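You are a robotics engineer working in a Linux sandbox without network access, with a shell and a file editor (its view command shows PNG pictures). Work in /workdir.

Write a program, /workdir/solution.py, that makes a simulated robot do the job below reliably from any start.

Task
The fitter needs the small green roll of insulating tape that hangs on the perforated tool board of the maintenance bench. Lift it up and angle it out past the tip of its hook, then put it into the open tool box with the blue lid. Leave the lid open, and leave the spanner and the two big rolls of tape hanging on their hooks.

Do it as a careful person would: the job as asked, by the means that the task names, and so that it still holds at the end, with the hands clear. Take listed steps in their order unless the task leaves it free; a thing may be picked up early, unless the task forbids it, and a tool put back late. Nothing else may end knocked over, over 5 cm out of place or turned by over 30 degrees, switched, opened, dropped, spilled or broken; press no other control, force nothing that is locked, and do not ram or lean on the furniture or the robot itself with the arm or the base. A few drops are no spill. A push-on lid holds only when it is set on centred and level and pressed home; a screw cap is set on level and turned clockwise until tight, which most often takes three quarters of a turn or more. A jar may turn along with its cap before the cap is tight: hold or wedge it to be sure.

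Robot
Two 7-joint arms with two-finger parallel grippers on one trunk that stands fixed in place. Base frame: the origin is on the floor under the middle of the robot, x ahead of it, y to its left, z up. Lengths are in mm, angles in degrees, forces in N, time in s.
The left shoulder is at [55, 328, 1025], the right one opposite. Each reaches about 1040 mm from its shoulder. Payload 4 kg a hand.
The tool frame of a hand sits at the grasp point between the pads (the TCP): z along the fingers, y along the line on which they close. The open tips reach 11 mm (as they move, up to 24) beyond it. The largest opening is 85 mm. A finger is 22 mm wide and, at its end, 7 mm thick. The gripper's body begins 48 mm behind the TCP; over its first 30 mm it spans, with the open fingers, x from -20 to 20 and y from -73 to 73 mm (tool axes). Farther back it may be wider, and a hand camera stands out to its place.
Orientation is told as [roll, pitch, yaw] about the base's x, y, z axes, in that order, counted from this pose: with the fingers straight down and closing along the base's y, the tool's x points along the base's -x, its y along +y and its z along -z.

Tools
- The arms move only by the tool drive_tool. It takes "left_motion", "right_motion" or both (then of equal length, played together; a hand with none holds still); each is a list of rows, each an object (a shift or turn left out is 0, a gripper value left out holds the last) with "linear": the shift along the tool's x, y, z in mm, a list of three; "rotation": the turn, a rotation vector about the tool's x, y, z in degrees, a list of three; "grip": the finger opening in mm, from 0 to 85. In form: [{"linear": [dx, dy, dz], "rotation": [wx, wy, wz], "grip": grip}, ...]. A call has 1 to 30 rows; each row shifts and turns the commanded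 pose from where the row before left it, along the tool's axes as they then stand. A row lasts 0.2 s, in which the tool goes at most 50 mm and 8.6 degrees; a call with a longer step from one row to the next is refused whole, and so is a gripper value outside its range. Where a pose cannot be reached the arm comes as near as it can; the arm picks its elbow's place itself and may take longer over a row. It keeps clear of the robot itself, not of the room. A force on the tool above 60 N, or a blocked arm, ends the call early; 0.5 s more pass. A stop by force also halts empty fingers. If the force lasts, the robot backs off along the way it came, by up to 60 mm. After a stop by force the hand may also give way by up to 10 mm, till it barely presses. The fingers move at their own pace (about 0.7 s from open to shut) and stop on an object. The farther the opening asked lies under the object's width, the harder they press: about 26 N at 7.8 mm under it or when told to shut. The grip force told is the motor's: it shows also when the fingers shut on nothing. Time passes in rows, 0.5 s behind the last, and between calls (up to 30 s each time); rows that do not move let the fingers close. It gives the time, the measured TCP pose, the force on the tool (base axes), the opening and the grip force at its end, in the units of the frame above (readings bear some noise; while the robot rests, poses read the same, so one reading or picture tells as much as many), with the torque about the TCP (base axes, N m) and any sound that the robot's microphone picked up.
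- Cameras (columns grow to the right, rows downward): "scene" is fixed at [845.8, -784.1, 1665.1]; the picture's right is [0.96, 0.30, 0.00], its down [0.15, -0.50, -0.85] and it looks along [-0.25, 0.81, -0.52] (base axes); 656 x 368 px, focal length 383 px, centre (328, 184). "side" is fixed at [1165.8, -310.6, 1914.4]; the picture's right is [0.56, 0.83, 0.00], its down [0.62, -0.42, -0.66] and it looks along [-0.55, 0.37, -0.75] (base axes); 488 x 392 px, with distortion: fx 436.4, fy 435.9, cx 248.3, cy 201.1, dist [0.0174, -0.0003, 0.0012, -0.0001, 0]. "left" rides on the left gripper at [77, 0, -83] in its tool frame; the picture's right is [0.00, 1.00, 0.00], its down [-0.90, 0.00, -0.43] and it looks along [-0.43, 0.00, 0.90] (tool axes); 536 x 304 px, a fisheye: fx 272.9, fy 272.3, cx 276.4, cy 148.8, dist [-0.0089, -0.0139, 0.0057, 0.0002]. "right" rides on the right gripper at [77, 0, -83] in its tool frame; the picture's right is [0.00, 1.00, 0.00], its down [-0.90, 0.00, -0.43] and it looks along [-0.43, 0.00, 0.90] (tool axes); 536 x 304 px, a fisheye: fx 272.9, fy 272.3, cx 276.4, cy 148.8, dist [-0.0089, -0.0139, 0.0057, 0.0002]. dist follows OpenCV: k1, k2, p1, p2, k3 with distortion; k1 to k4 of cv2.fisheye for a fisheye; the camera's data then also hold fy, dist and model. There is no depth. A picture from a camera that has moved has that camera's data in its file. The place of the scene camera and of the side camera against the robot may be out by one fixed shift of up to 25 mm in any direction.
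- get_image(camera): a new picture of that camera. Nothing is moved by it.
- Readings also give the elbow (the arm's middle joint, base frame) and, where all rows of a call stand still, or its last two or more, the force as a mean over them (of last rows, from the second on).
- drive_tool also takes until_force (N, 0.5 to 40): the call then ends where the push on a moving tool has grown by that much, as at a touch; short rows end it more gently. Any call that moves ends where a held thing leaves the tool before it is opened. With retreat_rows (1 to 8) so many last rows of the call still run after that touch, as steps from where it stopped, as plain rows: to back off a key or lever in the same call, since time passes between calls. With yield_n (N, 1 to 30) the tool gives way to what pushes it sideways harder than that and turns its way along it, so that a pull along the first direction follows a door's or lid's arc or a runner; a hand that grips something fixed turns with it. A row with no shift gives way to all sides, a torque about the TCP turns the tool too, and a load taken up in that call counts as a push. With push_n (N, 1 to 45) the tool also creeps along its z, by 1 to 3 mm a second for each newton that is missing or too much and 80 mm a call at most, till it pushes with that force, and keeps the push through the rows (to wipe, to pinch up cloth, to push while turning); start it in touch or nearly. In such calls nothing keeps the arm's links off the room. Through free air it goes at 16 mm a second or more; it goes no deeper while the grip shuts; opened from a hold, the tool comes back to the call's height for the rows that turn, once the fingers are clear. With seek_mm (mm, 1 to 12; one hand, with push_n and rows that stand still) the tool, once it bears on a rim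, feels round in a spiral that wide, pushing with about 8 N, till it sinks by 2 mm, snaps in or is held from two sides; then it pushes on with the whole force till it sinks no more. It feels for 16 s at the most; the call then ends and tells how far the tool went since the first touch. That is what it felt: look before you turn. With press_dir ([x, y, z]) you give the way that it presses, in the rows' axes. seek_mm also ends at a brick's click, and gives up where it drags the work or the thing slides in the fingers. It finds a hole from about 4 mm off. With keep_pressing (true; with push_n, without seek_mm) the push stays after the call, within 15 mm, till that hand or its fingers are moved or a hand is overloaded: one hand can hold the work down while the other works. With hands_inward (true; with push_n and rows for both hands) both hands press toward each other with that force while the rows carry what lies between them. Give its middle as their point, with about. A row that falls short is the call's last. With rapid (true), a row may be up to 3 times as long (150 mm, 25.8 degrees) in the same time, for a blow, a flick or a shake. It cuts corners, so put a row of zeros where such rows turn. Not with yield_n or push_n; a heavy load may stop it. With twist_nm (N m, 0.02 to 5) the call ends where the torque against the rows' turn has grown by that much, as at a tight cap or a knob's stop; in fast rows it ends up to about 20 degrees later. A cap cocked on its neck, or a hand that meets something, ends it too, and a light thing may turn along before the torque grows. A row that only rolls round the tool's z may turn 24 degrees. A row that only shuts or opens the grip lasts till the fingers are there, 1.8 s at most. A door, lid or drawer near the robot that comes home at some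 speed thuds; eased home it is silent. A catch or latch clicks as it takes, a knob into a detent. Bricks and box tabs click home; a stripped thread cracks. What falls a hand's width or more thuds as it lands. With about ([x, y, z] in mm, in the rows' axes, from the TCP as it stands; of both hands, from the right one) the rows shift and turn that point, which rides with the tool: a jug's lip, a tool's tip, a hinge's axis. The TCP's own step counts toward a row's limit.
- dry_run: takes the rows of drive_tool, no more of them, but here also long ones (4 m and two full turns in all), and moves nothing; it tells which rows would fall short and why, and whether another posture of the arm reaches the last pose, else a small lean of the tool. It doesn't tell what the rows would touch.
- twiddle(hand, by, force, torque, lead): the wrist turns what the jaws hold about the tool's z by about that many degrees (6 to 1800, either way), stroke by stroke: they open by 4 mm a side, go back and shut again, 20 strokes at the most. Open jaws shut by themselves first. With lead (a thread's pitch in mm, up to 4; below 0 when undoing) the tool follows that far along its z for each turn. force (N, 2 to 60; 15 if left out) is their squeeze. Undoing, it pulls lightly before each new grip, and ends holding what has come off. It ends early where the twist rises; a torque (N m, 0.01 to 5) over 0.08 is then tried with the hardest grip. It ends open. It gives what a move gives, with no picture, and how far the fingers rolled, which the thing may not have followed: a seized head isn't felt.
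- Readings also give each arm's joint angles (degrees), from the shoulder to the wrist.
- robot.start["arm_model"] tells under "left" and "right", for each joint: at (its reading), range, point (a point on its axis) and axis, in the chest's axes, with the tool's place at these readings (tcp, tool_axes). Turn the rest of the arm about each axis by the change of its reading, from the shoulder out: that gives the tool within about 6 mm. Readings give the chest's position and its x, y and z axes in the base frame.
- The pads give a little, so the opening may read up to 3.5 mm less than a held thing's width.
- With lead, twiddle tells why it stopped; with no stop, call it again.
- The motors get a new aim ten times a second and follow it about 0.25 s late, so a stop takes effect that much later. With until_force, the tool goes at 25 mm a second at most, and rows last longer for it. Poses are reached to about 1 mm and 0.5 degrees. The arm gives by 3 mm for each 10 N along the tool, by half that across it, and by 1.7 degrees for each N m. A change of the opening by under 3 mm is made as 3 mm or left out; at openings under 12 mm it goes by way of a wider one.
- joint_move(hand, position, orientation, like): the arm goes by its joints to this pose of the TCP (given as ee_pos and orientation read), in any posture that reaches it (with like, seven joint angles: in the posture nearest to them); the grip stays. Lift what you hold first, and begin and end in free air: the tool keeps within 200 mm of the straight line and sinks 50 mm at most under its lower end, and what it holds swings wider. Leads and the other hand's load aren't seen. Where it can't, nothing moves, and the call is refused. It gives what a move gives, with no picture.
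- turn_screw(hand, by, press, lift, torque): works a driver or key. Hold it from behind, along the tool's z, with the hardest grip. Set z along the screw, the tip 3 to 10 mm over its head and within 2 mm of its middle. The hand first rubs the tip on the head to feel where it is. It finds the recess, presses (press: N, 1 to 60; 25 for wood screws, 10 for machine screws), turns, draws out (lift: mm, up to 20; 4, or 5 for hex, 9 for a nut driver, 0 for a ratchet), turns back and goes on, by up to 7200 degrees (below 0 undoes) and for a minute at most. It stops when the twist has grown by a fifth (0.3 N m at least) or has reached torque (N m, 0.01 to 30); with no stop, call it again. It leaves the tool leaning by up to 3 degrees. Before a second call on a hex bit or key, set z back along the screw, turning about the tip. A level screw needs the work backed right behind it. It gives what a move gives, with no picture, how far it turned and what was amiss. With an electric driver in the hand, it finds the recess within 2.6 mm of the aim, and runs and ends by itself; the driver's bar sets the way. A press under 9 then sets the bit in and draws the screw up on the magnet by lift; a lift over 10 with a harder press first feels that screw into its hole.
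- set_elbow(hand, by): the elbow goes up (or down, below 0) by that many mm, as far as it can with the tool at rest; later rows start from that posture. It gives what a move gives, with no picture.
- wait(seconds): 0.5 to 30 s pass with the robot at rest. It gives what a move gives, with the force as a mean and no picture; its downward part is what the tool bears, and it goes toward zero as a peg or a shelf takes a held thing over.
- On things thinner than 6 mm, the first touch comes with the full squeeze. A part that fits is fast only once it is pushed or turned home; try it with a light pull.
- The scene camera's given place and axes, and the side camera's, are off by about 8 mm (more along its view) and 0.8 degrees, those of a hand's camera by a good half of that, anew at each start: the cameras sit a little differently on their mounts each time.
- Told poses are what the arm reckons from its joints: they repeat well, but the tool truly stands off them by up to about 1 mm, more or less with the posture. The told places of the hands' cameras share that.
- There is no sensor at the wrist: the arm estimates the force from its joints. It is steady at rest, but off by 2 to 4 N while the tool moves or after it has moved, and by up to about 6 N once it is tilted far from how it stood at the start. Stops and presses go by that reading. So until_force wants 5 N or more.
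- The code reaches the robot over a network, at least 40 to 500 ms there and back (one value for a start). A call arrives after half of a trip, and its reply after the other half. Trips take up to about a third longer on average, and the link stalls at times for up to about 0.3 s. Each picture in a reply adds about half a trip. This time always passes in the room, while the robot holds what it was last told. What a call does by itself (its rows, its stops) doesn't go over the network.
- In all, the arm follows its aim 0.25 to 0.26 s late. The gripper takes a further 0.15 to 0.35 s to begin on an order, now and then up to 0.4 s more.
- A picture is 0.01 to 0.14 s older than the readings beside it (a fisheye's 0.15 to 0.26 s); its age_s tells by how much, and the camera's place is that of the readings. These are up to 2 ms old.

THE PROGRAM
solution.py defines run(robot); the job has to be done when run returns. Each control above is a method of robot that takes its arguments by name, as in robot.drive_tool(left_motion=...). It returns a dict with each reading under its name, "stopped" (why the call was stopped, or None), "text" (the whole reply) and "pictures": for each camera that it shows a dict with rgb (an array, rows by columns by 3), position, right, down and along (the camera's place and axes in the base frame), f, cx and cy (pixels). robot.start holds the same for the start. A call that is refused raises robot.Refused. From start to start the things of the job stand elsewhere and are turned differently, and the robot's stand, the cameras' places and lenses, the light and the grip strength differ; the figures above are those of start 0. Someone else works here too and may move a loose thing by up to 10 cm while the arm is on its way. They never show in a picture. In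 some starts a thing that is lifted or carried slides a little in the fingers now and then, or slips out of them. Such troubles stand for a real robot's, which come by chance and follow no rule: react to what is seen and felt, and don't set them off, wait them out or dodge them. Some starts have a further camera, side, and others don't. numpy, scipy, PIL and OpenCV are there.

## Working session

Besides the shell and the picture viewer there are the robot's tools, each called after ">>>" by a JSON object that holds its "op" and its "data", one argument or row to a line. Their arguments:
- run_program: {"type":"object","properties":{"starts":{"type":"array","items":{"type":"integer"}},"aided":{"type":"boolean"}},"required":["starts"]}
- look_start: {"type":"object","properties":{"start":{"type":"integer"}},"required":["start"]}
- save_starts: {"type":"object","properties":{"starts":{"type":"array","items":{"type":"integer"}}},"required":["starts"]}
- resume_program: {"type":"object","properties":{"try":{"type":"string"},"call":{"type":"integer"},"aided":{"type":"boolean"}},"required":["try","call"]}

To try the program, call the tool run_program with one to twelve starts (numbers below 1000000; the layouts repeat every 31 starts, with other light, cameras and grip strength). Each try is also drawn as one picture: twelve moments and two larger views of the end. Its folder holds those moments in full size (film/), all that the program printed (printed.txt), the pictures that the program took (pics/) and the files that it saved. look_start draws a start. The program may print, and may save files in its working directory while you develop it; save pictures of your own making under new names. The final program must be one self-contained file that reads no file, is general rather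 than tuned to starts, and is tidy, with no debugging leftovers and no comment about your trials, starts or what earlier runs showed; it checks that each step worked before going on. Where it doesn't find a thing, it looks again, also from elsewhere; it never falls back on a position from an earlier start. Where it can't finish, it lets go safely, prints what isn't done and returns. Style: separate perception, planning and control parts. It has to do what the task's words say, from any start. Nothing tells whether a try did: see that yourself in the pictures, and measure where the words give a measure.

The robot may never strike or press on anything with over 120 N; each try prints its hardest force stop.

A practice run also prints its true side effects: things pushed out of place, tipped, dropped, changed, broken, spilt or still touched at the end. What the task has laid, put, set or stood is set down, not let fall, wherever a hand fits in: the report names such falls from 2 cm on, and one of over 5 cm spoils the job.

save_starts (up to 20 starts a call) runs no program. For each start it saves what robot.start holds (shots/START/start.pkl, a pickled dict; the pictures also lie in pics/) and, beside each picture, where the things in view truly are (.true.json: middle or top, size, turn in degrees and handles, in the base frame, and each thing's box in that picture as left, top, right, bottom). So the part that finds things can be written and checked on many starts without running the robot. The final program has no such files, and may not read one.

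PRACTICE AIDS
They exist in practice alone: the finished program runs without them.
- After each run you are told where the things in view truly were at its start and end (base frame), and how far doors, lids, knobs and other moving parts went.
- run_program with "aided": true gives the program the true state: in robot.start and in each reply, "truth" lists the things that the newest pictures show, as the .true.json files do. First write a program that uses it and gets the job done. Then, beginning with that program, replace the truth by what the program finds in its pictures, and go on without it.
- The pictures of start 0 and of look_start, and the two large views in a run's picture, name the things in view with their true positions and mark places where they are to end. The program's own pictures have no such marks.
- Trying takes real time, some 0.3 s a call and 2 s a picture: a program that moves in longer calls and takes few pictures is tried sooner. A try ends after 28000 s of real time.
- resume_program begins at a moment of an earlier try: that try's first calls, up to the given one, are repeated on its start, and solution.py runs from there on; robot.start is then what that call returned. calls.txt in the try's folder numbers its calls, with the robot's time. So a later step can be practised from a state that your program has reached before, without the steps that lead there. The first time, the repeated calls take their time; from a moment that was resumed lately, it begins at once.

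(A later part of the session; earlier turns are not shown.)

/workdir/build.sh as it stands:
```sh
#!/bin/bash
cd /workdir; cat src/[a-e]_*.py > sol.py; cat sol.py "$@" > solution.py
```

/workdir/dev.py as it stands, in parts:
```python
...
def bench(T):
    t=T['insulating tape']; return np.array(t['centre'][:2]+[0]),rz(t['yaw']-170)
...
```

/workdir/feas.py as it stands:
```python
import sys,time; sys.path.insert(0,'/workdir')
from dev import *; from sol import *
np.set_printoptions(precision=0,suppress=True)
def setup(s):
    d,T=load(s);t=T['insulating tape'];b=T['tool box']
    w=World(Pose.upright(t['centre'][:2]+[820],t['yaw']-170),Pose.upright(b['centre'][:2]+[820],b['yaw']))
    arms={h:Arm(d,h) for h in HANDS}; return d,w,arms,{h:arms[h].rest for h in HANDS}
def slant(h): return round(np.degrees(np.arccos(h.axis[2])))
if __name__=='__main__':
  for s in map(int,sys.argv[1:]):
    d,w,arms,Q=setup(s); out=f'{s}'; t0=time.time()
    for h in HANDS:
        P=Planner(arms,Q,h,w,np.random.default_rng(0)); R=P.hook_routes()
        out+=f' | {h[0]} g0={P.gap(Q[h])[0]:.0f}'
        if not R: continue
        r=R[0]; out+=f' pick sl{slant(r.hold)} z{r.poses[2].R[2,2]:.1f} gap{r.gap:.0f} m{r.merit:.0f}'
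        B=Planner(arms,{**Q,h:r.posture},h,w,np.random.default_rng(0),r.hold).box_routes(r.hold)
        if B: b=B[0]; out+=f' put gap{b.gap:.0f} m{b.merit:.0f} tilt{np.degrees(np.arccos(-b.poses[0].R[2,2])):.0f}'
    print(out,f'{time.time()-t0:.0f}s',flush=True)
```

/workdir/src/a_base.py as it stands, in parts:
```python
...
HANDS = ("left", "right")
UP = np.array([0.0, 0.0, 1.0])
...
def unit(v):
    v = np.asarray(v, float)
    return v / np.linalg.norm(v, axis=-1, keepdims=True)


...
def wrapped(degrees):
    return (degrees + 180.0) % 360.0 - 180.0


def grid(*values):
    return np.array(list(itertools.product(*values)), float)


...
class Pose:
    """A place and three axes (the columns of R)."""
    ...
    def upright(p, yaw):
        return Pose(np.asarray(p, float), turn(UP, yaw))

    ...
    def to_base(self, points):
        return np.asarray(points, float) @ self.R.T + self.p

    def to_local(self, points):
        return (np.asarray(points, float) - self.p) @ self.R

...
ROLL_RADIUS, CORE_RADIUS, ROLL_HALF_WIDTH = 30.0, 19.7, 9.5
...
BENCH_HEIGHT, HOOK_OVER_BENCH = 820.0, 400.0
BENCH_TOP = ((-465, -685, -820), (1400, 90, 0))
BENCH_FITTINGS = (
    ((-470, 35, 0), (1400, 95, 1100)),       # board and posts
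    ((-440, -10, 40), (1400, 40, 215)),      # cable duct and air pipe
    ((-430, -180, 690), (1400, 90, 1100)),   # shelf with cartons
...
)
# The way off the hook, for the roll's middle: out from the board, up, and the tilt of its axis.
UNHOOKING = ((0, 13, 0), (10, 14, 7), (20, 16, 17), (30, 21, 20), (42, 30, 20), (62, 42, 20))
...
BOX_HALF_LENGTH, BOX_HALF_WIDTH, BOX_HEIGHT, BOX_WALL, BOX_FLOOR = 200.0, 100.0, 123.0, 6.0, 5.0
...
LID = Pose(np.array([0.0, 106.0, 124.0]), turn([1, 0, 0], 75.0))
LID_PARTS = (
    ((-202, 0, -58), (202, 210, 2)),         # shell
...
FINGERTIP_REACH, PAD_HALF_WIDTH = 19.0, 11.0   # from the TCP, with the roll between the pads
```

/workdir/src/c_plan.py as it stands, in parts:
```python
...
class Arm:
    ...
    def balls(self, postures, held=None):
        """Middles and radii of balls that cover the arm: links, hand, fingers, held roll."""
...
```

View /workdir/view/m.png

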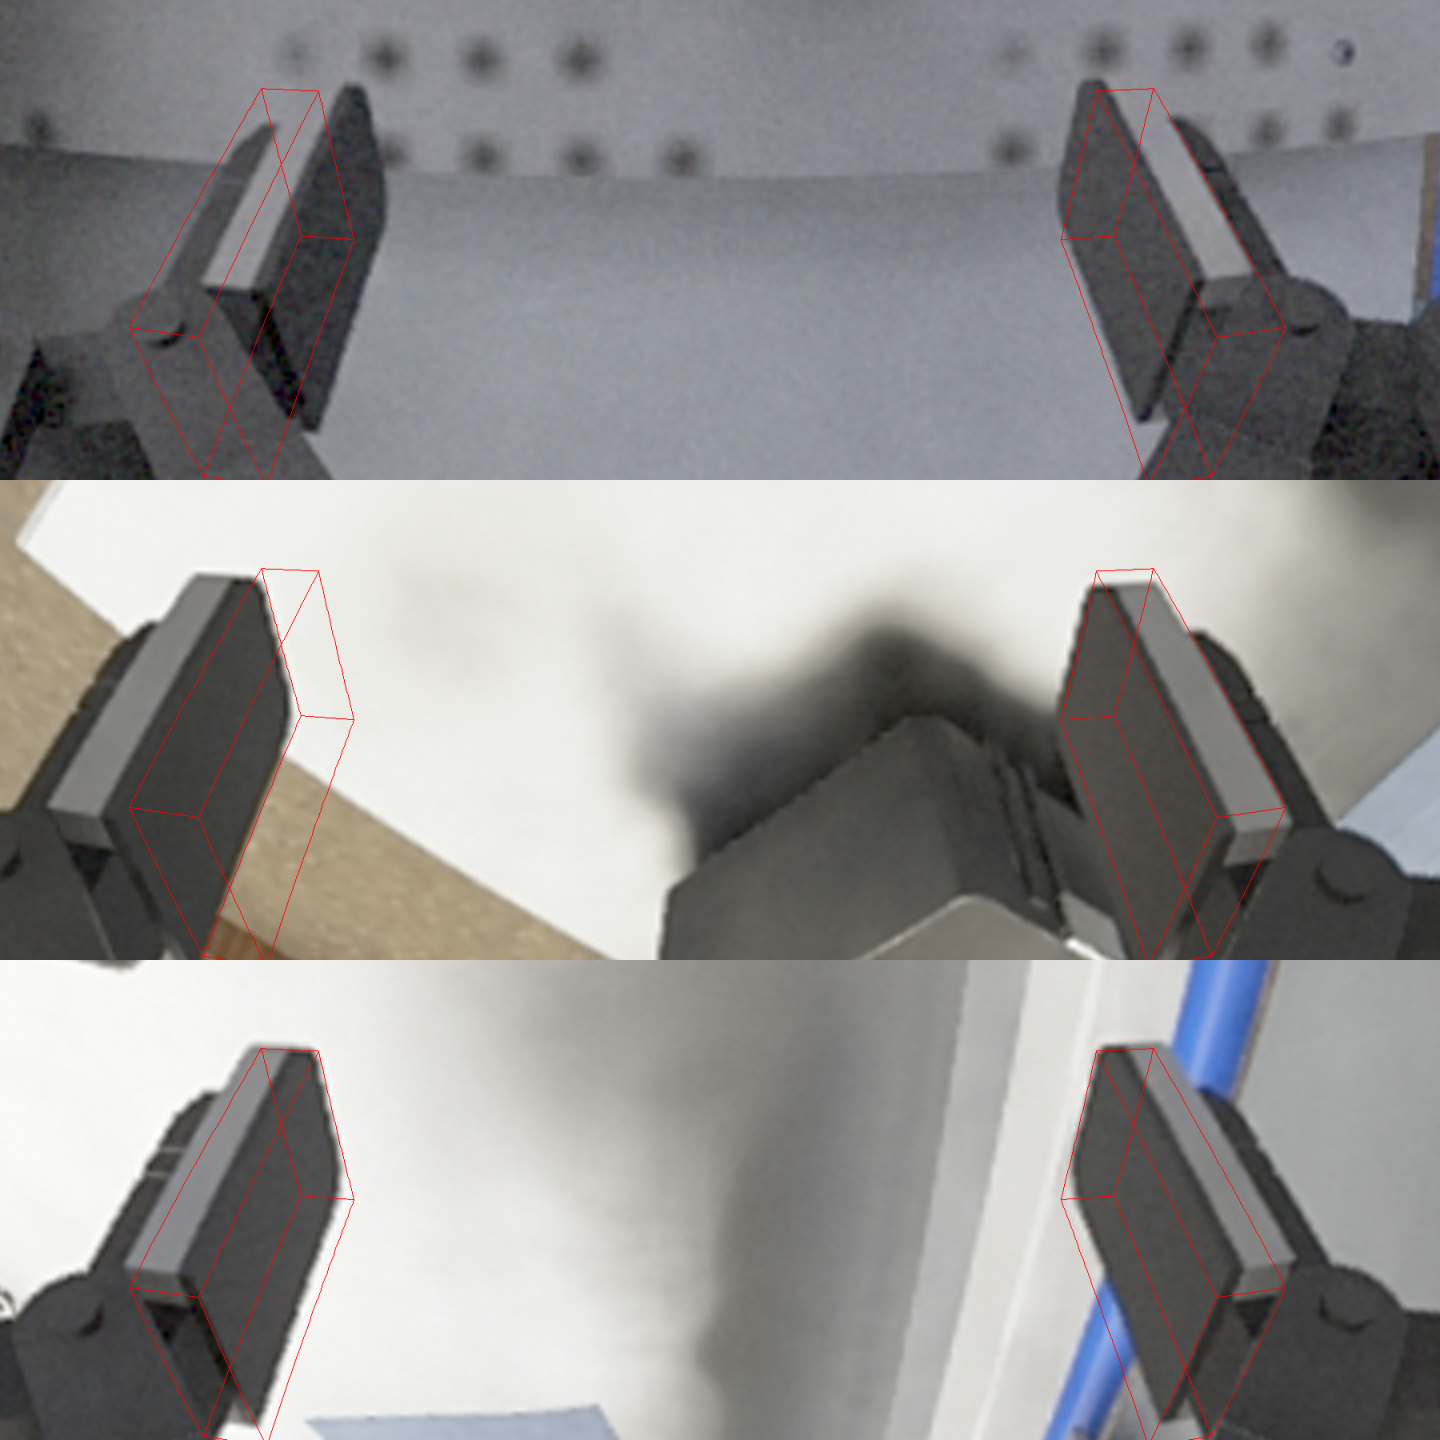

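```bash
cd /workdir; python3 - <<'E'
s=open('src/a_base.py').read()
s=s.replace("BENCH_TOP = ((-465, -685, -820), (1400, 90, 0))","BENCH_TOP = ((-490, -675, -820), (1400, 85, 0))")
s=s.replace("((-470, 35, 0), (1400, 95, 1100)),","((-458, 36, 0), (1400, 85, 1100)),")
s=s.replace("""    ((-440, -10, 40), (1400, 40, 215)),      # cable duct and air pipe""","""    ((-440, 15, 40), (1400, 40, 190)),       # cable duct and air pipe""")
s=s.replace("# The way off the hook","AIR_PIPE = ((-400, 56, 160), (1100, 56, 160))\n# The way off the hook")
s=s.replace("LID_PARTS = (","""# The lid's shell tapers: half its length, its lower and its free edge, at some depths.
LID_SECTIONS = ((200, 4, 208, 0), (199, 5, 207, -40), (190, 14, 198, -54))
LID_PARTS = (""")
s+='''OPEN_TIP_REACH, PAD_LENGTH, PAD_THICKNESS = 11.0, 37.5, 3.0
'''
open('src/a_base.py','w').write(s)
E
cat > src/b_see.py <<'E'


# ---------------------------------------------------------------- perception

GREEN, LID_BLUE = 0.28, 0.42   # least colour strengths of the roll and of the lid


class View:
    """A picture with its camera's model, and maps of how green, blue and light it is."""

    def __init__(self, picture, robot_balls=None):
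        axes = np.c_[picture["right"], picture["down"], picture["along"]]
        self.camera = Pose(np.array(picture["position"], float),
                           Rotation.from_matrix(axes).as_matrix())
        self.focal = np.array([picture["f"], picture.get("fy", picture["f"])], float)
        self.middle = np.array([picture["cx"], picture["cy"]], float)
        self.fisheye = picture.get("model") == "fisheye"
        self.lens = np.array(picture.get("dist", np.zeros(5)), float)
        self.colour = cv2.GaussianBlur(np.asarray(picture["rgb"], np.float32), (0, 0), 0.7)
        self.size = np.array(self.colour.shape[1::-1])
        level = np.log(self.colour + 12)
        pixels = level[::4, ::4].reshape(-1, 3)
        greyish = pixels[(np.ptp(pixels, axis=1) < 0.2) & (pixels[:, 1] > 4)]
        if len(greyish) > 100:
            level -= np.median(greyish - greyish[:, 1:2], axis=0)
        red, green, blue = level.transpose(2, 0, 1)
        self.green = green - np.maximum(red, blue)
        self.blue = blue - (red + green) / 2
        self.light = level.mean(2)
        self.free = np.ones(self.green.shape, np.float32)
        if robot_balls is not None:
            self.hide(*robot_balls)

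    def hide(self, middles, radii):
        """Mark the part of the picture that the robot takes up."""
        rays = self.ray_grid(4)
        toward = middles - self.camera.p
        distance = np.linalg.norm(toward, axis=1)
        apart = distance > radii + 5
        widths = np.sqrt(1 - (radii[apart] / distance[apart]) ** 2)
        free = (rays @ unit(toward[apart]).T < widths).all(-1).astype(np.float32)
        self.free = cv2.resize(free, tuple(self.size.tolist()), interpolation=cv2.INTER_NEAREST)

    def ray_grid(self, step):
        columns, rows = np.meshgrid(*(np.arange(step / 2, n, step) for n in self.size))
        return self.rays(np.c_[columns.ravel(), rows.ravel()]).reshape(*rows.shape, 3)

    def project(self, points):
        return self.project_local(self.camera.to_local(points))

    def project_local(self, points):
        """Pixels of points in the camera's frame; far off the picture for those behind it."""
        side, depth, k = points[..., :2], points[..., 2:], self.lens
        if self.fisheye:
            radius = np.linalg.norm(side, axis=-1, keepdims=True) + 1e-9
            angle = np.minimum(np.arctan2(radius, depth), 1.6)
            a2 = angle * angle
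            flat = side / radius * angle * (1 + a2 * (k[0] + a2 * (k[1] + a2 * (k[2] + a2 * k[3]))))
        else:
            flat = np.clip(side / np.maximum(depth, 1e-3), -2, 2)
            r2 = (flat ** 2).sum(-1, keepdims=True)
            skew = k[[3, 2]]
            flat = (flat * (1 + r2 * (k[0] + r2 * (k[1] + r2 * k[4])) + 2 * (flat @ skew)[..., None])
                    + r2 * skew)
        return flat * self.focal + self.middle

    def rays(self, pixels):
        flat = ((np.asarray(pixels, float) - self.middle) / self.focal).reshape(-1, 1, 2)
        undistort = cv2.fisheye.undistortPoints if self.fisheye else cv2.undistortPoints
        flat = undistort(flat, np.eye(3), self.lens)[:, 0]
        return unit(np.c_[flat, np.ones(len(flat))] @ self.camera.R.T)

    @staticmethod
    def sample(image, pixels):
        """The image's values at the pixels; 0 outside of it."""
        values = ndimage.map_coordinates(image, pixels.reshape(-1, 2).T[::-1], order=1)
        return values.reshape(pixels.shape[:-1])

    def scale_at(self, point):
        """Pixels per mm."""
        return self.focal[0] / np.linalg.norm(point - self.camera.p)

    def at_height(self, pixel, height):
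        """Where a pixel's ray meets a level plane, or None."""
        ray = self.rays([pixel])[0]
        distance = (height - self.camera.p[2]) / ray[2] if abs(ray[2]) > 0.05 else -1
        return self.camera.p + distance * ray if distance > 0 else None


def grid_search(score, start, spans, rounds):
    """Maximise score (of many parameter rows at once) on ever finer grids."""
    best, spans = np.array(start, float), np.array(spans, float)
    steps = grid(*[np.linspace(-1, 1, 9)] * len(best))
    steps = steps[np.argsort(np.abs(steps).sum(1))]
    for _ in range(rounds):
        tries = best + steps * spans
        best = tries[np.argmax(score(tries, spans))]
        spans = spans * 0.4
    return best


def outward_normals(pixels, ahead, inner):
    """Unit normals of edges that run from pixels to ahead, pointing away from inner."""
    normals = unit((ahead - pixels)[:, ::-1] * [1, -1] + 1e-9)
    return normals * np.sign(((pixels - inner) * normals).sum(1, keepdims=True))


# -- the hand camera's true place

def camera_shift(view, tool, opening):
    """How far the hand camera sits off its told place (tool frame), judged by the open pads."""
    x, front, back = PAD_HALF_WIDTH, OPEN_TIP_REACH, OPEN_TIP_REACH - PAD_LENGTH
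    share = np.linspace(0.12, 0.88, 10)[:, None]
    points, normals = [], []
    for side in (-1, 1):
        face, rear = side * opening / 2, side * (opening / 2 + PAD_THICKNESS)
        corners = np.array([(-x, face, back), (-x, face, front), (x, face, front),
                            (x, rear, front), (x, rear, back)])
        corners = view.camera.to_local(tool.to_base(corners))
        inner = view.project_local(corners.mean(0))
        for a, b, count in zip(corners, corners[1:], (10, 10, 5, 10)):
            edge = a + (share if count == 10 else np.linspace(0.2, 0.9, count)[:, None]) * (b - a)
            points.append(edge)
            normals.append(outward_normals(view.project_local(edge),
                                           view.project_local(edge + unit(b - a)), inner))
    points, normals = np.concatenate(points), np.concatenate(normals)

    def darker_inside(shifts, reach):
        pixels = view.project_local(points - shifts[:, None])
        step = (view.sample(view.light, pixels + reach * normals)
                - view.sample(view.light, pixels - reach * normals))
        return np.tanh(step / 0.5).mean(1)

    shifts = grid(range(-10, 11), range(-10, 11), range(-20, 21, 2))
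    best = shifts[np.argmax(darker_inside(shifts, 1.8))]
    best = grid_search(lambda tries, _: darker_inside(tries, 1.2), best, (1.5, 1.5, 3), 3)
    if darker_inside(best[None], 1.8)[0] < 0.25:
        return None
    return tool.R.T @ view.camera.R @ best


# -- the roll

@dataclass
class Roll:
    centre: np.ndarray
    axis: np.ndarray


def green_patches(view):
    """Middle pixel, diameter and mask of each green patch."""
    labels, _ = ndimage.label(cv2.dilate((view.green > GREEN).astype(np.uint8), np.ones((3, 3))))
    patches = []
    for number, box in enumerate(ndimage.find_objects(labels), 1):
        mask = (labels == number) & (view.green > GREEN)
        if mask[box].sum() >= 25:
            middle, radius = cv2.minEnclosingCircle(cv2.findNonZero(mask.astype(np.uint8)))
            patches.append((np.array(middle), 2 * radius, mask))
    return patches


def roll_sightings(view, height):
    """Places at that height where a green patch could be the roll, with its size against
    the roll's."""
    found = []
    for pixel, diameter, _ in green_patches(view):
        place = view.at_height(pixel, height)
        if place is not None:
            slant = 1.0 if view.fisheye else view.rays([pixel])[0] @ view.camera.R[:, 2]
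            expected = 2 * ROLL_RADIUS * view.scale_at(place) / slant ** 1.5
            found.append((place, diameter / expected))
    return found


def green_outline(view, mask):
    """Rays through the edge of a green patch, to a fraction of a pixel."""
    contours, _ = cv2.findContours(mask.astype(np.uint8), cv2.RETR_LIST, cv2.CHAIN_APPROX_NONE)
    pixels = np.concatenate(contours)[:, 0].astype(float)
    pixels = pixels[((pixels > 3) & (pixels < view.size - 4)).all(1)][::2]
    smooth = cv2.GaussianBlur(mask.astype(np.float32), (0, 0), 2)
    normals = -unit(np.stack([view.sample(g, pixels) for g in np.gradient(smooth)[::-1]], 1) + 1e-9)
    across = pixels[:, None] + np.linspace(-3, 4, 15)[:, None] * normals[:, None]
    red, green, blue = view.colour.transpose(2, 0, 1)
    profile = view.sample(green - (red + blue) / 2, across)
    inside, outside = profile[:, :2].mean(1, keepdims=True), profile[:, -2:].mean(1, keepdims=True)
    covered = np.clip((profile - outside) / np.maximum(inside - outside, 1), 0, 1).mean(1)
    return view.rays(pixels + (7.5 * covered - 3.25)[:, None] * normals)


def fit_roll(view, near, reach, axis=None, axis_doubt=30.0):
    """The roll's pose from its outline and its core, within reach of a place; or None.
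    The axis found points away from the camera."""
    toward = unit(near - view.camera.p)
    patches = [(diameter, view.rays([pixel])[0], mask) for pixel, diameter, mask in green_patches(view)
               if np.linalg.norm(view.camera.p + view.rays([pixel])[0]
                                 * np.linalg.norm(near - view.camera.p) - near) < reach]
    if not patches:
        return None
    diameter, toward, mask = max(patches, key=lambda patch: patch[0])
    for _, ray, part in patches:
        if np.linalg.norm(ray - toward) * view.focal[0] < 0.8 * diameter:
            mask = mask | part
    if diameter < 25:
        return None
    across = unit(np.cross(toward, view.camera.R[:, 0]))
    frame = Pose(view.camera.p, np.c_[np.cross(across, toward), across, toward])
    rays = green_outline(view, mask) @ frame.R
    flat = rays[:, :2] / rays[:, 2:]
    angles = np.linspace(0, 2 * np.pi, 72, endpoint=False)
    circle = np.c_[np.cos(angles), np.sin(angles)]

    def axes_of(guess):
        return Rotation.from_rotvec([guess[3], guess[4], 0], degrees=True).as_matrix()

    def misses(guess):
        """How far each edge point lies from the outline or from the core's rim, in mm."""
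        centre, axes = guess[:3], axes_of(guess)
        ring, half = centre + ROLL_RADIUS * circle @ axes[:, :2].T, ROLL_HALF_WIDTH * axes[:, 2]
        rims = np.r_[ring - half, ring + half]
        support = (rims[:, :2] / rims[:, 2:] @ circle.T).max(0)
        outer = (flat @ circle.T - support).max(1) * centre[2]
        face = centre - half
        on_face = rays * (face @ axes[:, 2] / np.maximum(rays @ axes[:, 2], 0.05))[:, None] - face
        inner = np.linalg.norm(on_face, axis=1) - CORE_RADIUS
        return np.where(np.abs(inner) < np.abs(outer), inner, outer)

    expected = None if axis is None else frame.R.T @ axis * np.sign(axis @ toward)

    def residuals(guess):
        lean = np.zeros(3) if axis is None else axes_of(guess)[:, 2] - expected
        return np.r_[misses(guess), np.degrees(lean) / axis_doubt]

    distance = 2.06 * ROLL_RADIUS * view.focal[0] / diameter
    starts = [(0, 0, distance, *(tilt * circle[k])) for tilt in (25, 65) for k in range(0, 72, 12)]
    if axis is not None:
        spin = unit(np.cross([0, 0, 1], expected) + 1e-9) * np.degrees(np.arccos(expected[2]))
        starts = [(0, 0, distance, *spin[:2]), (*frame.to_local(near), *spin[:2])]
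    fits = [optimize.least_squares(
        residuals, optimize.least_squares(residuals, start, loss="soft_l1", max_nfev=20).x,
        loss="cauchy", f_scale=0.5, max_nfev=30) for start in starts]
    best = min(fits, key=lambda fit: fit.cost).x
    roll = Roll(frame.to_base(best[:3]), frame.R @ axes_of(best)[:, 2])
    agreeing = np.mean(np.abs(misses(best)) < 1.0 + 0.003 * best[2])
    return roll if agreeing > 0.55 and np.linalg.norm(roll.centre - near) < reach else None


# -- the bench

def pipe_heading(view, bench_place):
    """The board's heading for a roll over that place, and how well the blue pipe agrees."""
    tries = grid(np.arange(0, 360, 0.5), range(-36, 37, 6))
    along = np.c_[np.cos(np.radians(tries[:, 0])), np.sin(np.radians(tries[:, 0])), 0 * tries[:, 0]]
    inward = np.cross(UP, along)
    facing = inward @ (bench_place - view.camera.p) > 0
    tries, along, inward = tries[facing], along[facing, None], inward[facing, None]
    x, y, z = np.linspace(*AIR_PIPE, 60).T[:, :, None]
    pipe = bench_place + x * along + (y + tries[:, 1, None, None]) * inward + z * UP
    blue = np.clip(view.blue, 0, 1.2)
    aside = 16 * inward + 16 * UP
    ridge = view.sample(blue, view.project(pipe)) - np.maximum(
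        view.sample(blue, view.project(pipe + aside)), view.sample(blue, view.project(pipe - aside)))
    scores = np.maximum(ridge, 0).sum(1)
    return tries[np.argmax(scores), 0], scores.max()


def find_bench(views):
    """The bench frame from the hanging roll and the air pipe under it, or None."""
    found = []
    for view in views:
        for place, size in roll_sightings(view, BENCH_HEIGHT + HOOK_OVER_BENCH):
            if 0.7 < size < 1.4:
                place = place - HOOK_OVER_BENCH * UP
                found.append((place, *pipe_heading(view, place)))
    found = [entry for entry in found if entry[2] > 3]
    if not found:
        return None
    best_place, best_heading, _ = max(found, key=lambda entry: entry[2])
    places, headings, weights = zip(*[
        (place, wrapped(heading - best_heading), score) for place, heading, score in found
        if np.linalg.norm(place - best_place) < 120 and abs(wrapped(heading - best_heading)) < 8])
    return Pose.upright(np.mean(places, 0), best_heading + np.average(headings, weights=weights))


# -- the tool box

def placed(points, tries, height):
    """Points of the box frame for each row (x, y, yaw) of tries."""
    cos, sin = np.cos(np.radians(tries[:, 2:])), np.sin(np.radians(tries[:, 2:]))
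    x, y, z = points.T
    return np.stack([tries[:, :1] + cos * x - sin * y, tries[:, 1:2] + sin * x + cos * y,
                     height + z + 0 * cos], -1)


def surface(low, high, step):
    """Points on a block's faces, and the outward area vector that each stands for."""
    low, high = np.array(low, float), np.array(high, float)
    counts = np.ceil((high - low) / step)
    cell = (high - low) / counts
    points, areas = [], []
    for axis in range(3):
        for sign, level in ((-1, low[axis]), (1, high[axis])):
            face = grid(*[[level] if k == axis else low[k] + cell[k] * (np.arange(counts[k]) + 0.5)
                          for k in range(3)])
            points.append(face)
            areas.append(np.tile(sign * np.eye(3)[axis] * cell.prod() / cell[axis], (len(face), 1)))
    return np.concatenate(points), np.concatenate(areas)


def box_cover(view, tries, height, step):
    """For each try, the seen area (in lids) that agrees with a blue lid on a dark body,
    less the area that does not."""
    blue = np.clip((view.blue - LID_BLUE) / 0.15, -1, 1)
    lid_like = np.where(blue > 0, blue, blue * view.free)
    dark = np.clip((np.percentile(view.light, 35) - view.light) / 0.2, -1, 1)
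    body_like = np.where(blue > 0, 0.0, np.where(dark > 0, 0.15, 0.6) * dark) * view.free
    lid_points, lid_areas = surface((-195, 8, -50), (195, 204, 0), step)
    body = surface((-BOX_HALF_LENGTH, -BOX_HALF_WIDTH, 0),
                   (BOX_HALF_LENGTH, BOX_HALF_WIDTH, BOX_HEIGHT), 2 * step)
    total = 0.0
    for (points, areas), evidence in (((LID.to_base(lid_points), lid_areas @ LID.R.T), lid_like),
                                      (body, body_like)):
        spots = placed(points, tries, height)
        facing = (placed(areas, tries * [0, 0, 1], 0) * unit(view.camera.p - spots)).sum(-1)
        total += (np.maximum(facing, 0) * view.sample(evidence, view.project(spots))).sum(1)
    return total / (400 * 200)


def find_box(views, bench):
    """The box's pose, searched all over the bench top; or None."""
    height = bench.p[2]
    (x0, y0, _), (_, y1, _) = BENCH_TOP
    places = bench.to_base(grid(np.arange(x0 + 40, 600, 45), np.arange(y0 + 40, y1 - 100, 45), [0]))
    tries = np.array([(x, y, yaw) for x, y, _ in places for yaw in range(0, 360, 12)])
    scores = np.concatenate([sum(box_cover(view, part, height, 80) for view in views)
                             for part in np.array_split(tries, 8)])

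    def score(rows, _=None):
        return sum(box_cover(view, rows, height, 45) for view in views)

    leads = []
    for _ in range(4):
        lead = tries[np.argmax(scores)]
        leads.append(grid_search(score, lead, (50, 50, 12), 2))
        scores[(np.linalg.norm(tries[:, :2] - lead[:2], axis=1) < 110)
               & (np.abs(wrapped(tries[:, 2] - lead[2])) < 30)] = -np.inf
    merits = score(np.array(leads))
    x, y, yaw = leads[np.argmax(merits)]
    return Pose.upright([x, y, height], yaw) if merits.max() > 0.25 else None


def lid_outline(view, box):
    """Points (box frame) on the lid's outline as the view sees it, and their normals in pixels."""
    cuts = [(0, 0.12), (0.12, 0)]
    corners = LID.to_base([
        (sx * half * (1 - cut_x / 2), y + np.sign(106 - y) * 100 * cut_y, z)
        for half, low, high, z in LID_SECTIONS for y in (low, high) for sx in (-1, 1)
        for cut_x, cut_y in cuts])
    rays = unit(box.to_base(corners) - view.camera.p)
    toward = unit(rays.mean(0))
    across = unit(np.cross(toward, view.camera.R[:, 0]))
    flat = rays @ np.c_[np.cross(across, toward), across] / np.maximum(rays @ toward, 0.05)[:, None]
    hull = corners[cv2.convexHull(flat.astype(np.float32), returnPoints=False)[:, 0]]
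    points, ahead = [], []
    for a, b in zip(hull, np.roll(hull, -1, 0)):
        count = int(np.linalg.norm(b - a) / 9) + 1
        edge = a + ((np.arange(count) + 0.5) / count)[:, None] * (b - a)
        points.append(edge)
        ahead.append(edge + unit(b - a))
    points, ahead = np.concatenate(points), np.concatenate(ahead)
    inner = 0.97 * points + 0.03 * corners.mean(0)
    return points, outward_normals(*(view.project(box.to_base(p)) for p in (points, ahead, inner)))


def fit_box(view, box, span):
    """The box's pose refined by the lid's outline, and the share of it that was seen."""
    height = box.p[2]
    blue = np.clip(view.blue, 0.1, 0.8)
    scale = view.scale_at((box @ LID).p + 100 * UP)

    def steps(tries, reach):
        """Per try and outline point: how much bluer it is inside than outside."""
        x, y, yaw = tries[0]
        points, normals = lid_outline(view, Pose.upright([x, y, height], yaw))
        pixels = view.project(placed(points, tries, height))
        smooth = cv2.GaussianBlur(blue, (0, 0), 0.5 * reach)
        inside, outside = pixels - reach * normals, pixels + reach * normals
        seen = view.sample(view.free, inside) * view.sample(view.free, outside)
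        return seen * (view.sample(smooth, inside) - view.sample(smooth, outside))

    def score(tries, spans):
        return steps(tries, max(1.5, 0.4 * spans[0] * scale)).mean(1)

    best = grid_search(score, [*box.p[:2], box.yaw], (span, span, span / 5), 5)
    return Pose.upright([*best[:2], height], best[2]), np.mean(steps(best[None], 3.0) > 0.15)
E
./build.sh; cat > tsurvey.py <<'E'
import sys; sys.path.insert(0,'/workdir')
from feas import *
np.set_printoptions(precision=1,suppress=True)
def allballs(arms,Q):
    B=[arms[h].balls(Q[h]) for h in HANDS];return np.concatenate([b[0][0] for b in B]),np.concatenate([b[1] for b in B])+3
def err(a,b): return 'None' if a is None else '(%4.0f %4.0f %5.1f)'%(*b.to_local(a.p)[:2],wrapped(a.yaw-b.yaw))
if __name__=='__main__':
  for s in map(int,sys.argv[1:]):
    d,w,arms,Q=setup(s);t0=time.time();B=allballs(arms,Q);V={c:View(p,B) for c,p in d['pictures'].items()}
    out=f'{s:2d} bench '+' '.join(err(find_bench([V[c]]),w.bench) for c in ('scene','side'))
    b=find_bench([V['scene']])or w.bench
    x=find_box([V[c] for c in ('scene','left','right')],b);out+=' box '+err(x,w.box)
    if x:
      for c in ('scene','side','left','right'):
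        f,q=fit_box(V[c],x,50); out+=f' {c[:2]}'+(err(f,w.box)+'%.2f'%q if q>.15 else '-')
    print(out,'%.0fs'%(time.time()-t0),flush=True)
E
export OMP_NUM_THREADS=1 OPENBLAS_NUM_THREADS=1; python3 tsurvey.py $(seq 0 19) > /tmp/a & python3 tsurvey.py $(seq 20 39) > /tmp/b; wait; cat /tmp/a /tmp/b
```

```text
 0 bench (   4   52   0.5) (  24   10   0.0) box (  13    3   0.2) sc( -15    7   0.6)0.92 si(   0   25  -0.6)0.82 le(  16  -11   4.9)0.27 ri- 2s
 1 bench ( -29   51  -0.5) (  -3  -17  -0.5) box (   9   -6   0.4) sc(  43  -21   0.6)0.66 si(  -4   -2   0.7)0.79 le( -17   -5  -8.1)0.20 ri(  -3    4   0.6)0.38 2s
 2 bench (  -9   43  -0.5) (  -6  -13  -0.5) box (  -5   -2   4.2) sc(  -9    4   2.4)0.86 si(  -3  -12   0.2)0.79 le- ri- 1s
 3 bench ( -16   13  -0.5) (   5  -19  -0.5) box (  10    1   3.8) sc(  24   -3   0.6)0.52 si(  -2   -6   0.7)1.00 le(   8   -3   1.0)0.33 ri(  -2    2   0.2)0.42 1s
 4 bench ( -11   18  -0.5) (  -6   24  -1.5) box (   1    2  -1.4) sc(   2   12   0.3)0.83 si(  10   16  -0.7)0.90 le(   0   -5  -0.5)0.43 ri(  -8   -7  -3.4)0.34 1s
 5 bench (   4    1  -0.5) (   7   14   0.5) box (   5   -1   2.6) sc(   4   -6   0.6)0.95 si(   2  -13  -0.2)0.77 le(  -0   -0  -0.4)0.39 ri(   3    0   0.8)0.40 1s
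 6 bench (   3  -12   0.0) ( -26  -20   0.0) box (  -1  -20  -1.0) sc(   1  -10  -0.3)0.80 si(  -5  -26   0.6)0.98 le- ri- 2s
 7 bench ( -34   25   0.5) (  -7   19  -0.5) box (   4    6   4.2) sc(  40    9   2.7)0.61 si(  20  -10   0.7)0.87 le- ri(   3   -1  -0.3)0.39 1s
 8 bench ( -14   30   0.0) (  -8  -12  -0.5) box ( -14   -9   0.6) sc( -12  -15  -0.4)1.00 si( -23   -9  -1.5)0.64 le- ri- 1s
 9 bench ( -13   -6   1.0) (  14    6  -0.5) box (  12  -15   0.0) sc(   2   -3   1.0)0.60 si(  -6   -5   0.2)0.93 le- ri- 1s
10 bench (  -1  -41  -0.5) (  -2  -10  -1.0) box (   3  -30  -3.2) sc(  -8  -33  -1.3)1.00 si(  -6  -13  -1.1)0.99 le(  -6   -3  -2.0)0.26 ri- 1s
11 bench (  19   16  -1.0) (   4   24   0.0) box (  -5  -32  -1.2) sc(  -8  -19  -1.0)0.72 si(  -6  -25  -0.1)0.93 le( -35    2  -4.7)0.29 ri(   5   -2   1.4)0.20 1s
12 bench (  -2   36  -1.5) (   0   34   0.5) box (   0   15   0.2) sc(   4   33  -0.3)0.95 si(   0   12   1.0)0.46 le( -53   10   1.5)0.29 ri(   2    6   1.0)0.28 2s
13 bench ( -12  -27  -0.5) (  -7  -33   0.0) box (   2  -17   0.6) sc( -19   -5  -0.5)0.96 si( -22  -19   0.1)0.90 le( -44   -9   0.1)0.24 ri(  -5   -3   0.1)0.31 2s
14 bench (  14   17  -1.0) (  19  -35  -1.0) box None 1s
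15 bench (   5   45   2.0) ( -16   25  -0.5) box (   7  -39   1.8) sc(   7  -28   1.4)0.78 si(  20  -15   0.9)0.53 le( -53    1  -1.7)0.24 ri(   5    3  -0.4)0.24 1s
16 bench (  24   28   0.0) (  10   10  -1.0) box (  15  -10   5.0) sc(  -3  -25   0.3)0.69 si(  -8    1  -0.2)0.60 le- ri(  -7    1  -0.2)0.39 1s
17 bench (  20   12   0.0) (  18    0  -1.5) box (  27  -20  -1.4) sc(  10  -18  -0.2)0.33 si(   8  -11  -0.2)0.95 le- ri- 1s
18 bench (   8   14   0.5) (  -6    1   0.0) box ( -10   25   1.6) sc(  -9   14   0.3)0.59 si( -11   -2  -0.4)1.00 le- ri- 2s
19 bench ( -22    6   0.0) ( -16  -17   0.5) box (  -3    0  -0.4) sc(   4  -14  -0.2)0.56 si(   7   -8  -0.2)1.00 le- ri- 2s
20 bench (  -4   16  -1.0) (   4   -9  -0.5) box ( -23    8   0.0) sc(  -3    8  -0.1)1.00 si(   6   -8   0.1)1.00 le- ri- 1s
21 bench (  23    9  -1.0) (  12    1   0.0) box (   6  -35  -2.0) sc(   9  -10  -1.4)0.94 si(   3  -13   0.1)0.95 le(   6    0   1.5)0.37 ri(  -6   -2  -1.4)0.43 2s
22 bench ( -12  -20   0.0) (   1    5   0.5) box (   6   -8   0.2) sc(  17   -4   0.5)0.76 si(  -2    9  -0.3)0.82 le- ri- 1s
23 bench (   5   21  -1.0) (   2   -4   1.0) box (  -8  -15   0.0) sc(  -9   -8  -0.5)0.93 si(  -7   10   0.2)0.86 le( -19    7  -0.8)0.18 ri( -11    6  -1.6)0.19 1s
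24 bench ( -31   -7  -0.5) ( -16   -9  -0.5) box ( -33   -4   1.6) sc( -30   -2  -0.0)1.00 si( -14  -10   0.1)0.96 le- ri( -10   -9  -5.1)0.18 1s
25 bench (  -1  -10  -0.5) (  15    7   0.0) box (  53    7   6.0) sc(  -4    1   0.7)0.90 si( -14   -6   1.0)0.86 le- ri(   1    4  -0.7)0.44 1s
26 bench ( -30  -26  -1.5) ( -19    9  -0.5) box (  22  -22   1.2) sc(  29  -12   0.5)0.77 si(  15   -8  -0.1)0.67 le( -20   28  -5.4)0.18 ri- 1s
27 bench (   5   -1   0.5) (  -8   -7   0.0) box None 1s
28 bench ( -13    5   0.5) (  -7   13  -1.0) box ( -17   -3   0.0) sc( -15   -1   0.5)0.73 si( -13    4  -0.1)1.00 le- ri( -11   -9  -6.7)0.16 1s
29 bench ( -25   23  -0.5) (   7   12   0.0) box (   2    7   0.2) sc(  31   12   0.7)1.00 si(   4   -3  -0.4)0.79 le(  -6   15  -2.1)0.31 ri(  -5   -0   0.8)0.37 2s
30 bench (   1  -11  -0.5) (  18  -26  -1.0) box None 1s
31 bench ( -17   -7   1.0) (  -0  -13   0.0) box (   9  -20   2.0) sc(   8  -13   0.5)0.70 si(   2    1  -0.9)0.96 le(  26  -25   7.5)0.23 ri- 2s
32 bench ( -32   20   0.0) ( -24   -8  -1.0) box (   2   -3   1.6) sc(  23   -6   0.8)0.59 si(  30    5   0.4)0.58 le( -35    1  -6.9)0.22 ri(  -3   -1   0.4)0.39 1s
33 bench (  19  -23   0.0) (   9  -18  -0.5) box (  21   16   1.8) sc(  28    7   0.5)0.97 si(  13   -0  -0.5)0.96 le- ri- 2s
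34 bench (  11  -13   0.0) (   8  -10  -0.5) box ( -17   -2  -1.6) sc( -17   -2   0.7)0.85 si( -15   -4  -1.1)0.52 le(  -3    2   0.5)0.30 ri( -12    6   0.3)0.37 2s
35 bench (  -7   12   0.0) (   3   14  -0.5) box (  11  -12  -0.2) sc(   5   12  -0.0)0.94 si(  16    2   0.2)0.92 le(  -1   -2   0.2)0.43 ri(  38   -3  -3.8)0.16 2s
36 bench (  14  -47   0.0) (   4  -12  -0.5) box (  -7    6  -0.4) sc( -34    1   0.3)0.85 si( -13    8   0.1)0.94 le(  -2    1   0.3)0.38 ri(   1   -1  -0.3)0.39 2s
37 bench (   5    0  -1.5) (  -4  -15   0.0) box (   1   -7   0.2) sc(   8   -2   0.6)0.87 si(   6   -3   0.5)0.92 le- ri- 2s
38 bench ( -16  -26   2.0) ( -28  -27   0.0) box (  -3   12   1.8) sc(   4   23   1.7)0.51 si(  11   13   0.6)0.79 le- ri(  11   -4   6.3)0.26 2s
39 bench (  13   19   0.0) (  17   12   0.0) box ( -16   13   1.2) sc( -14   13  -0.9)1.00 si( -12   22  -0.6)0.95 le- ri- 1s
```

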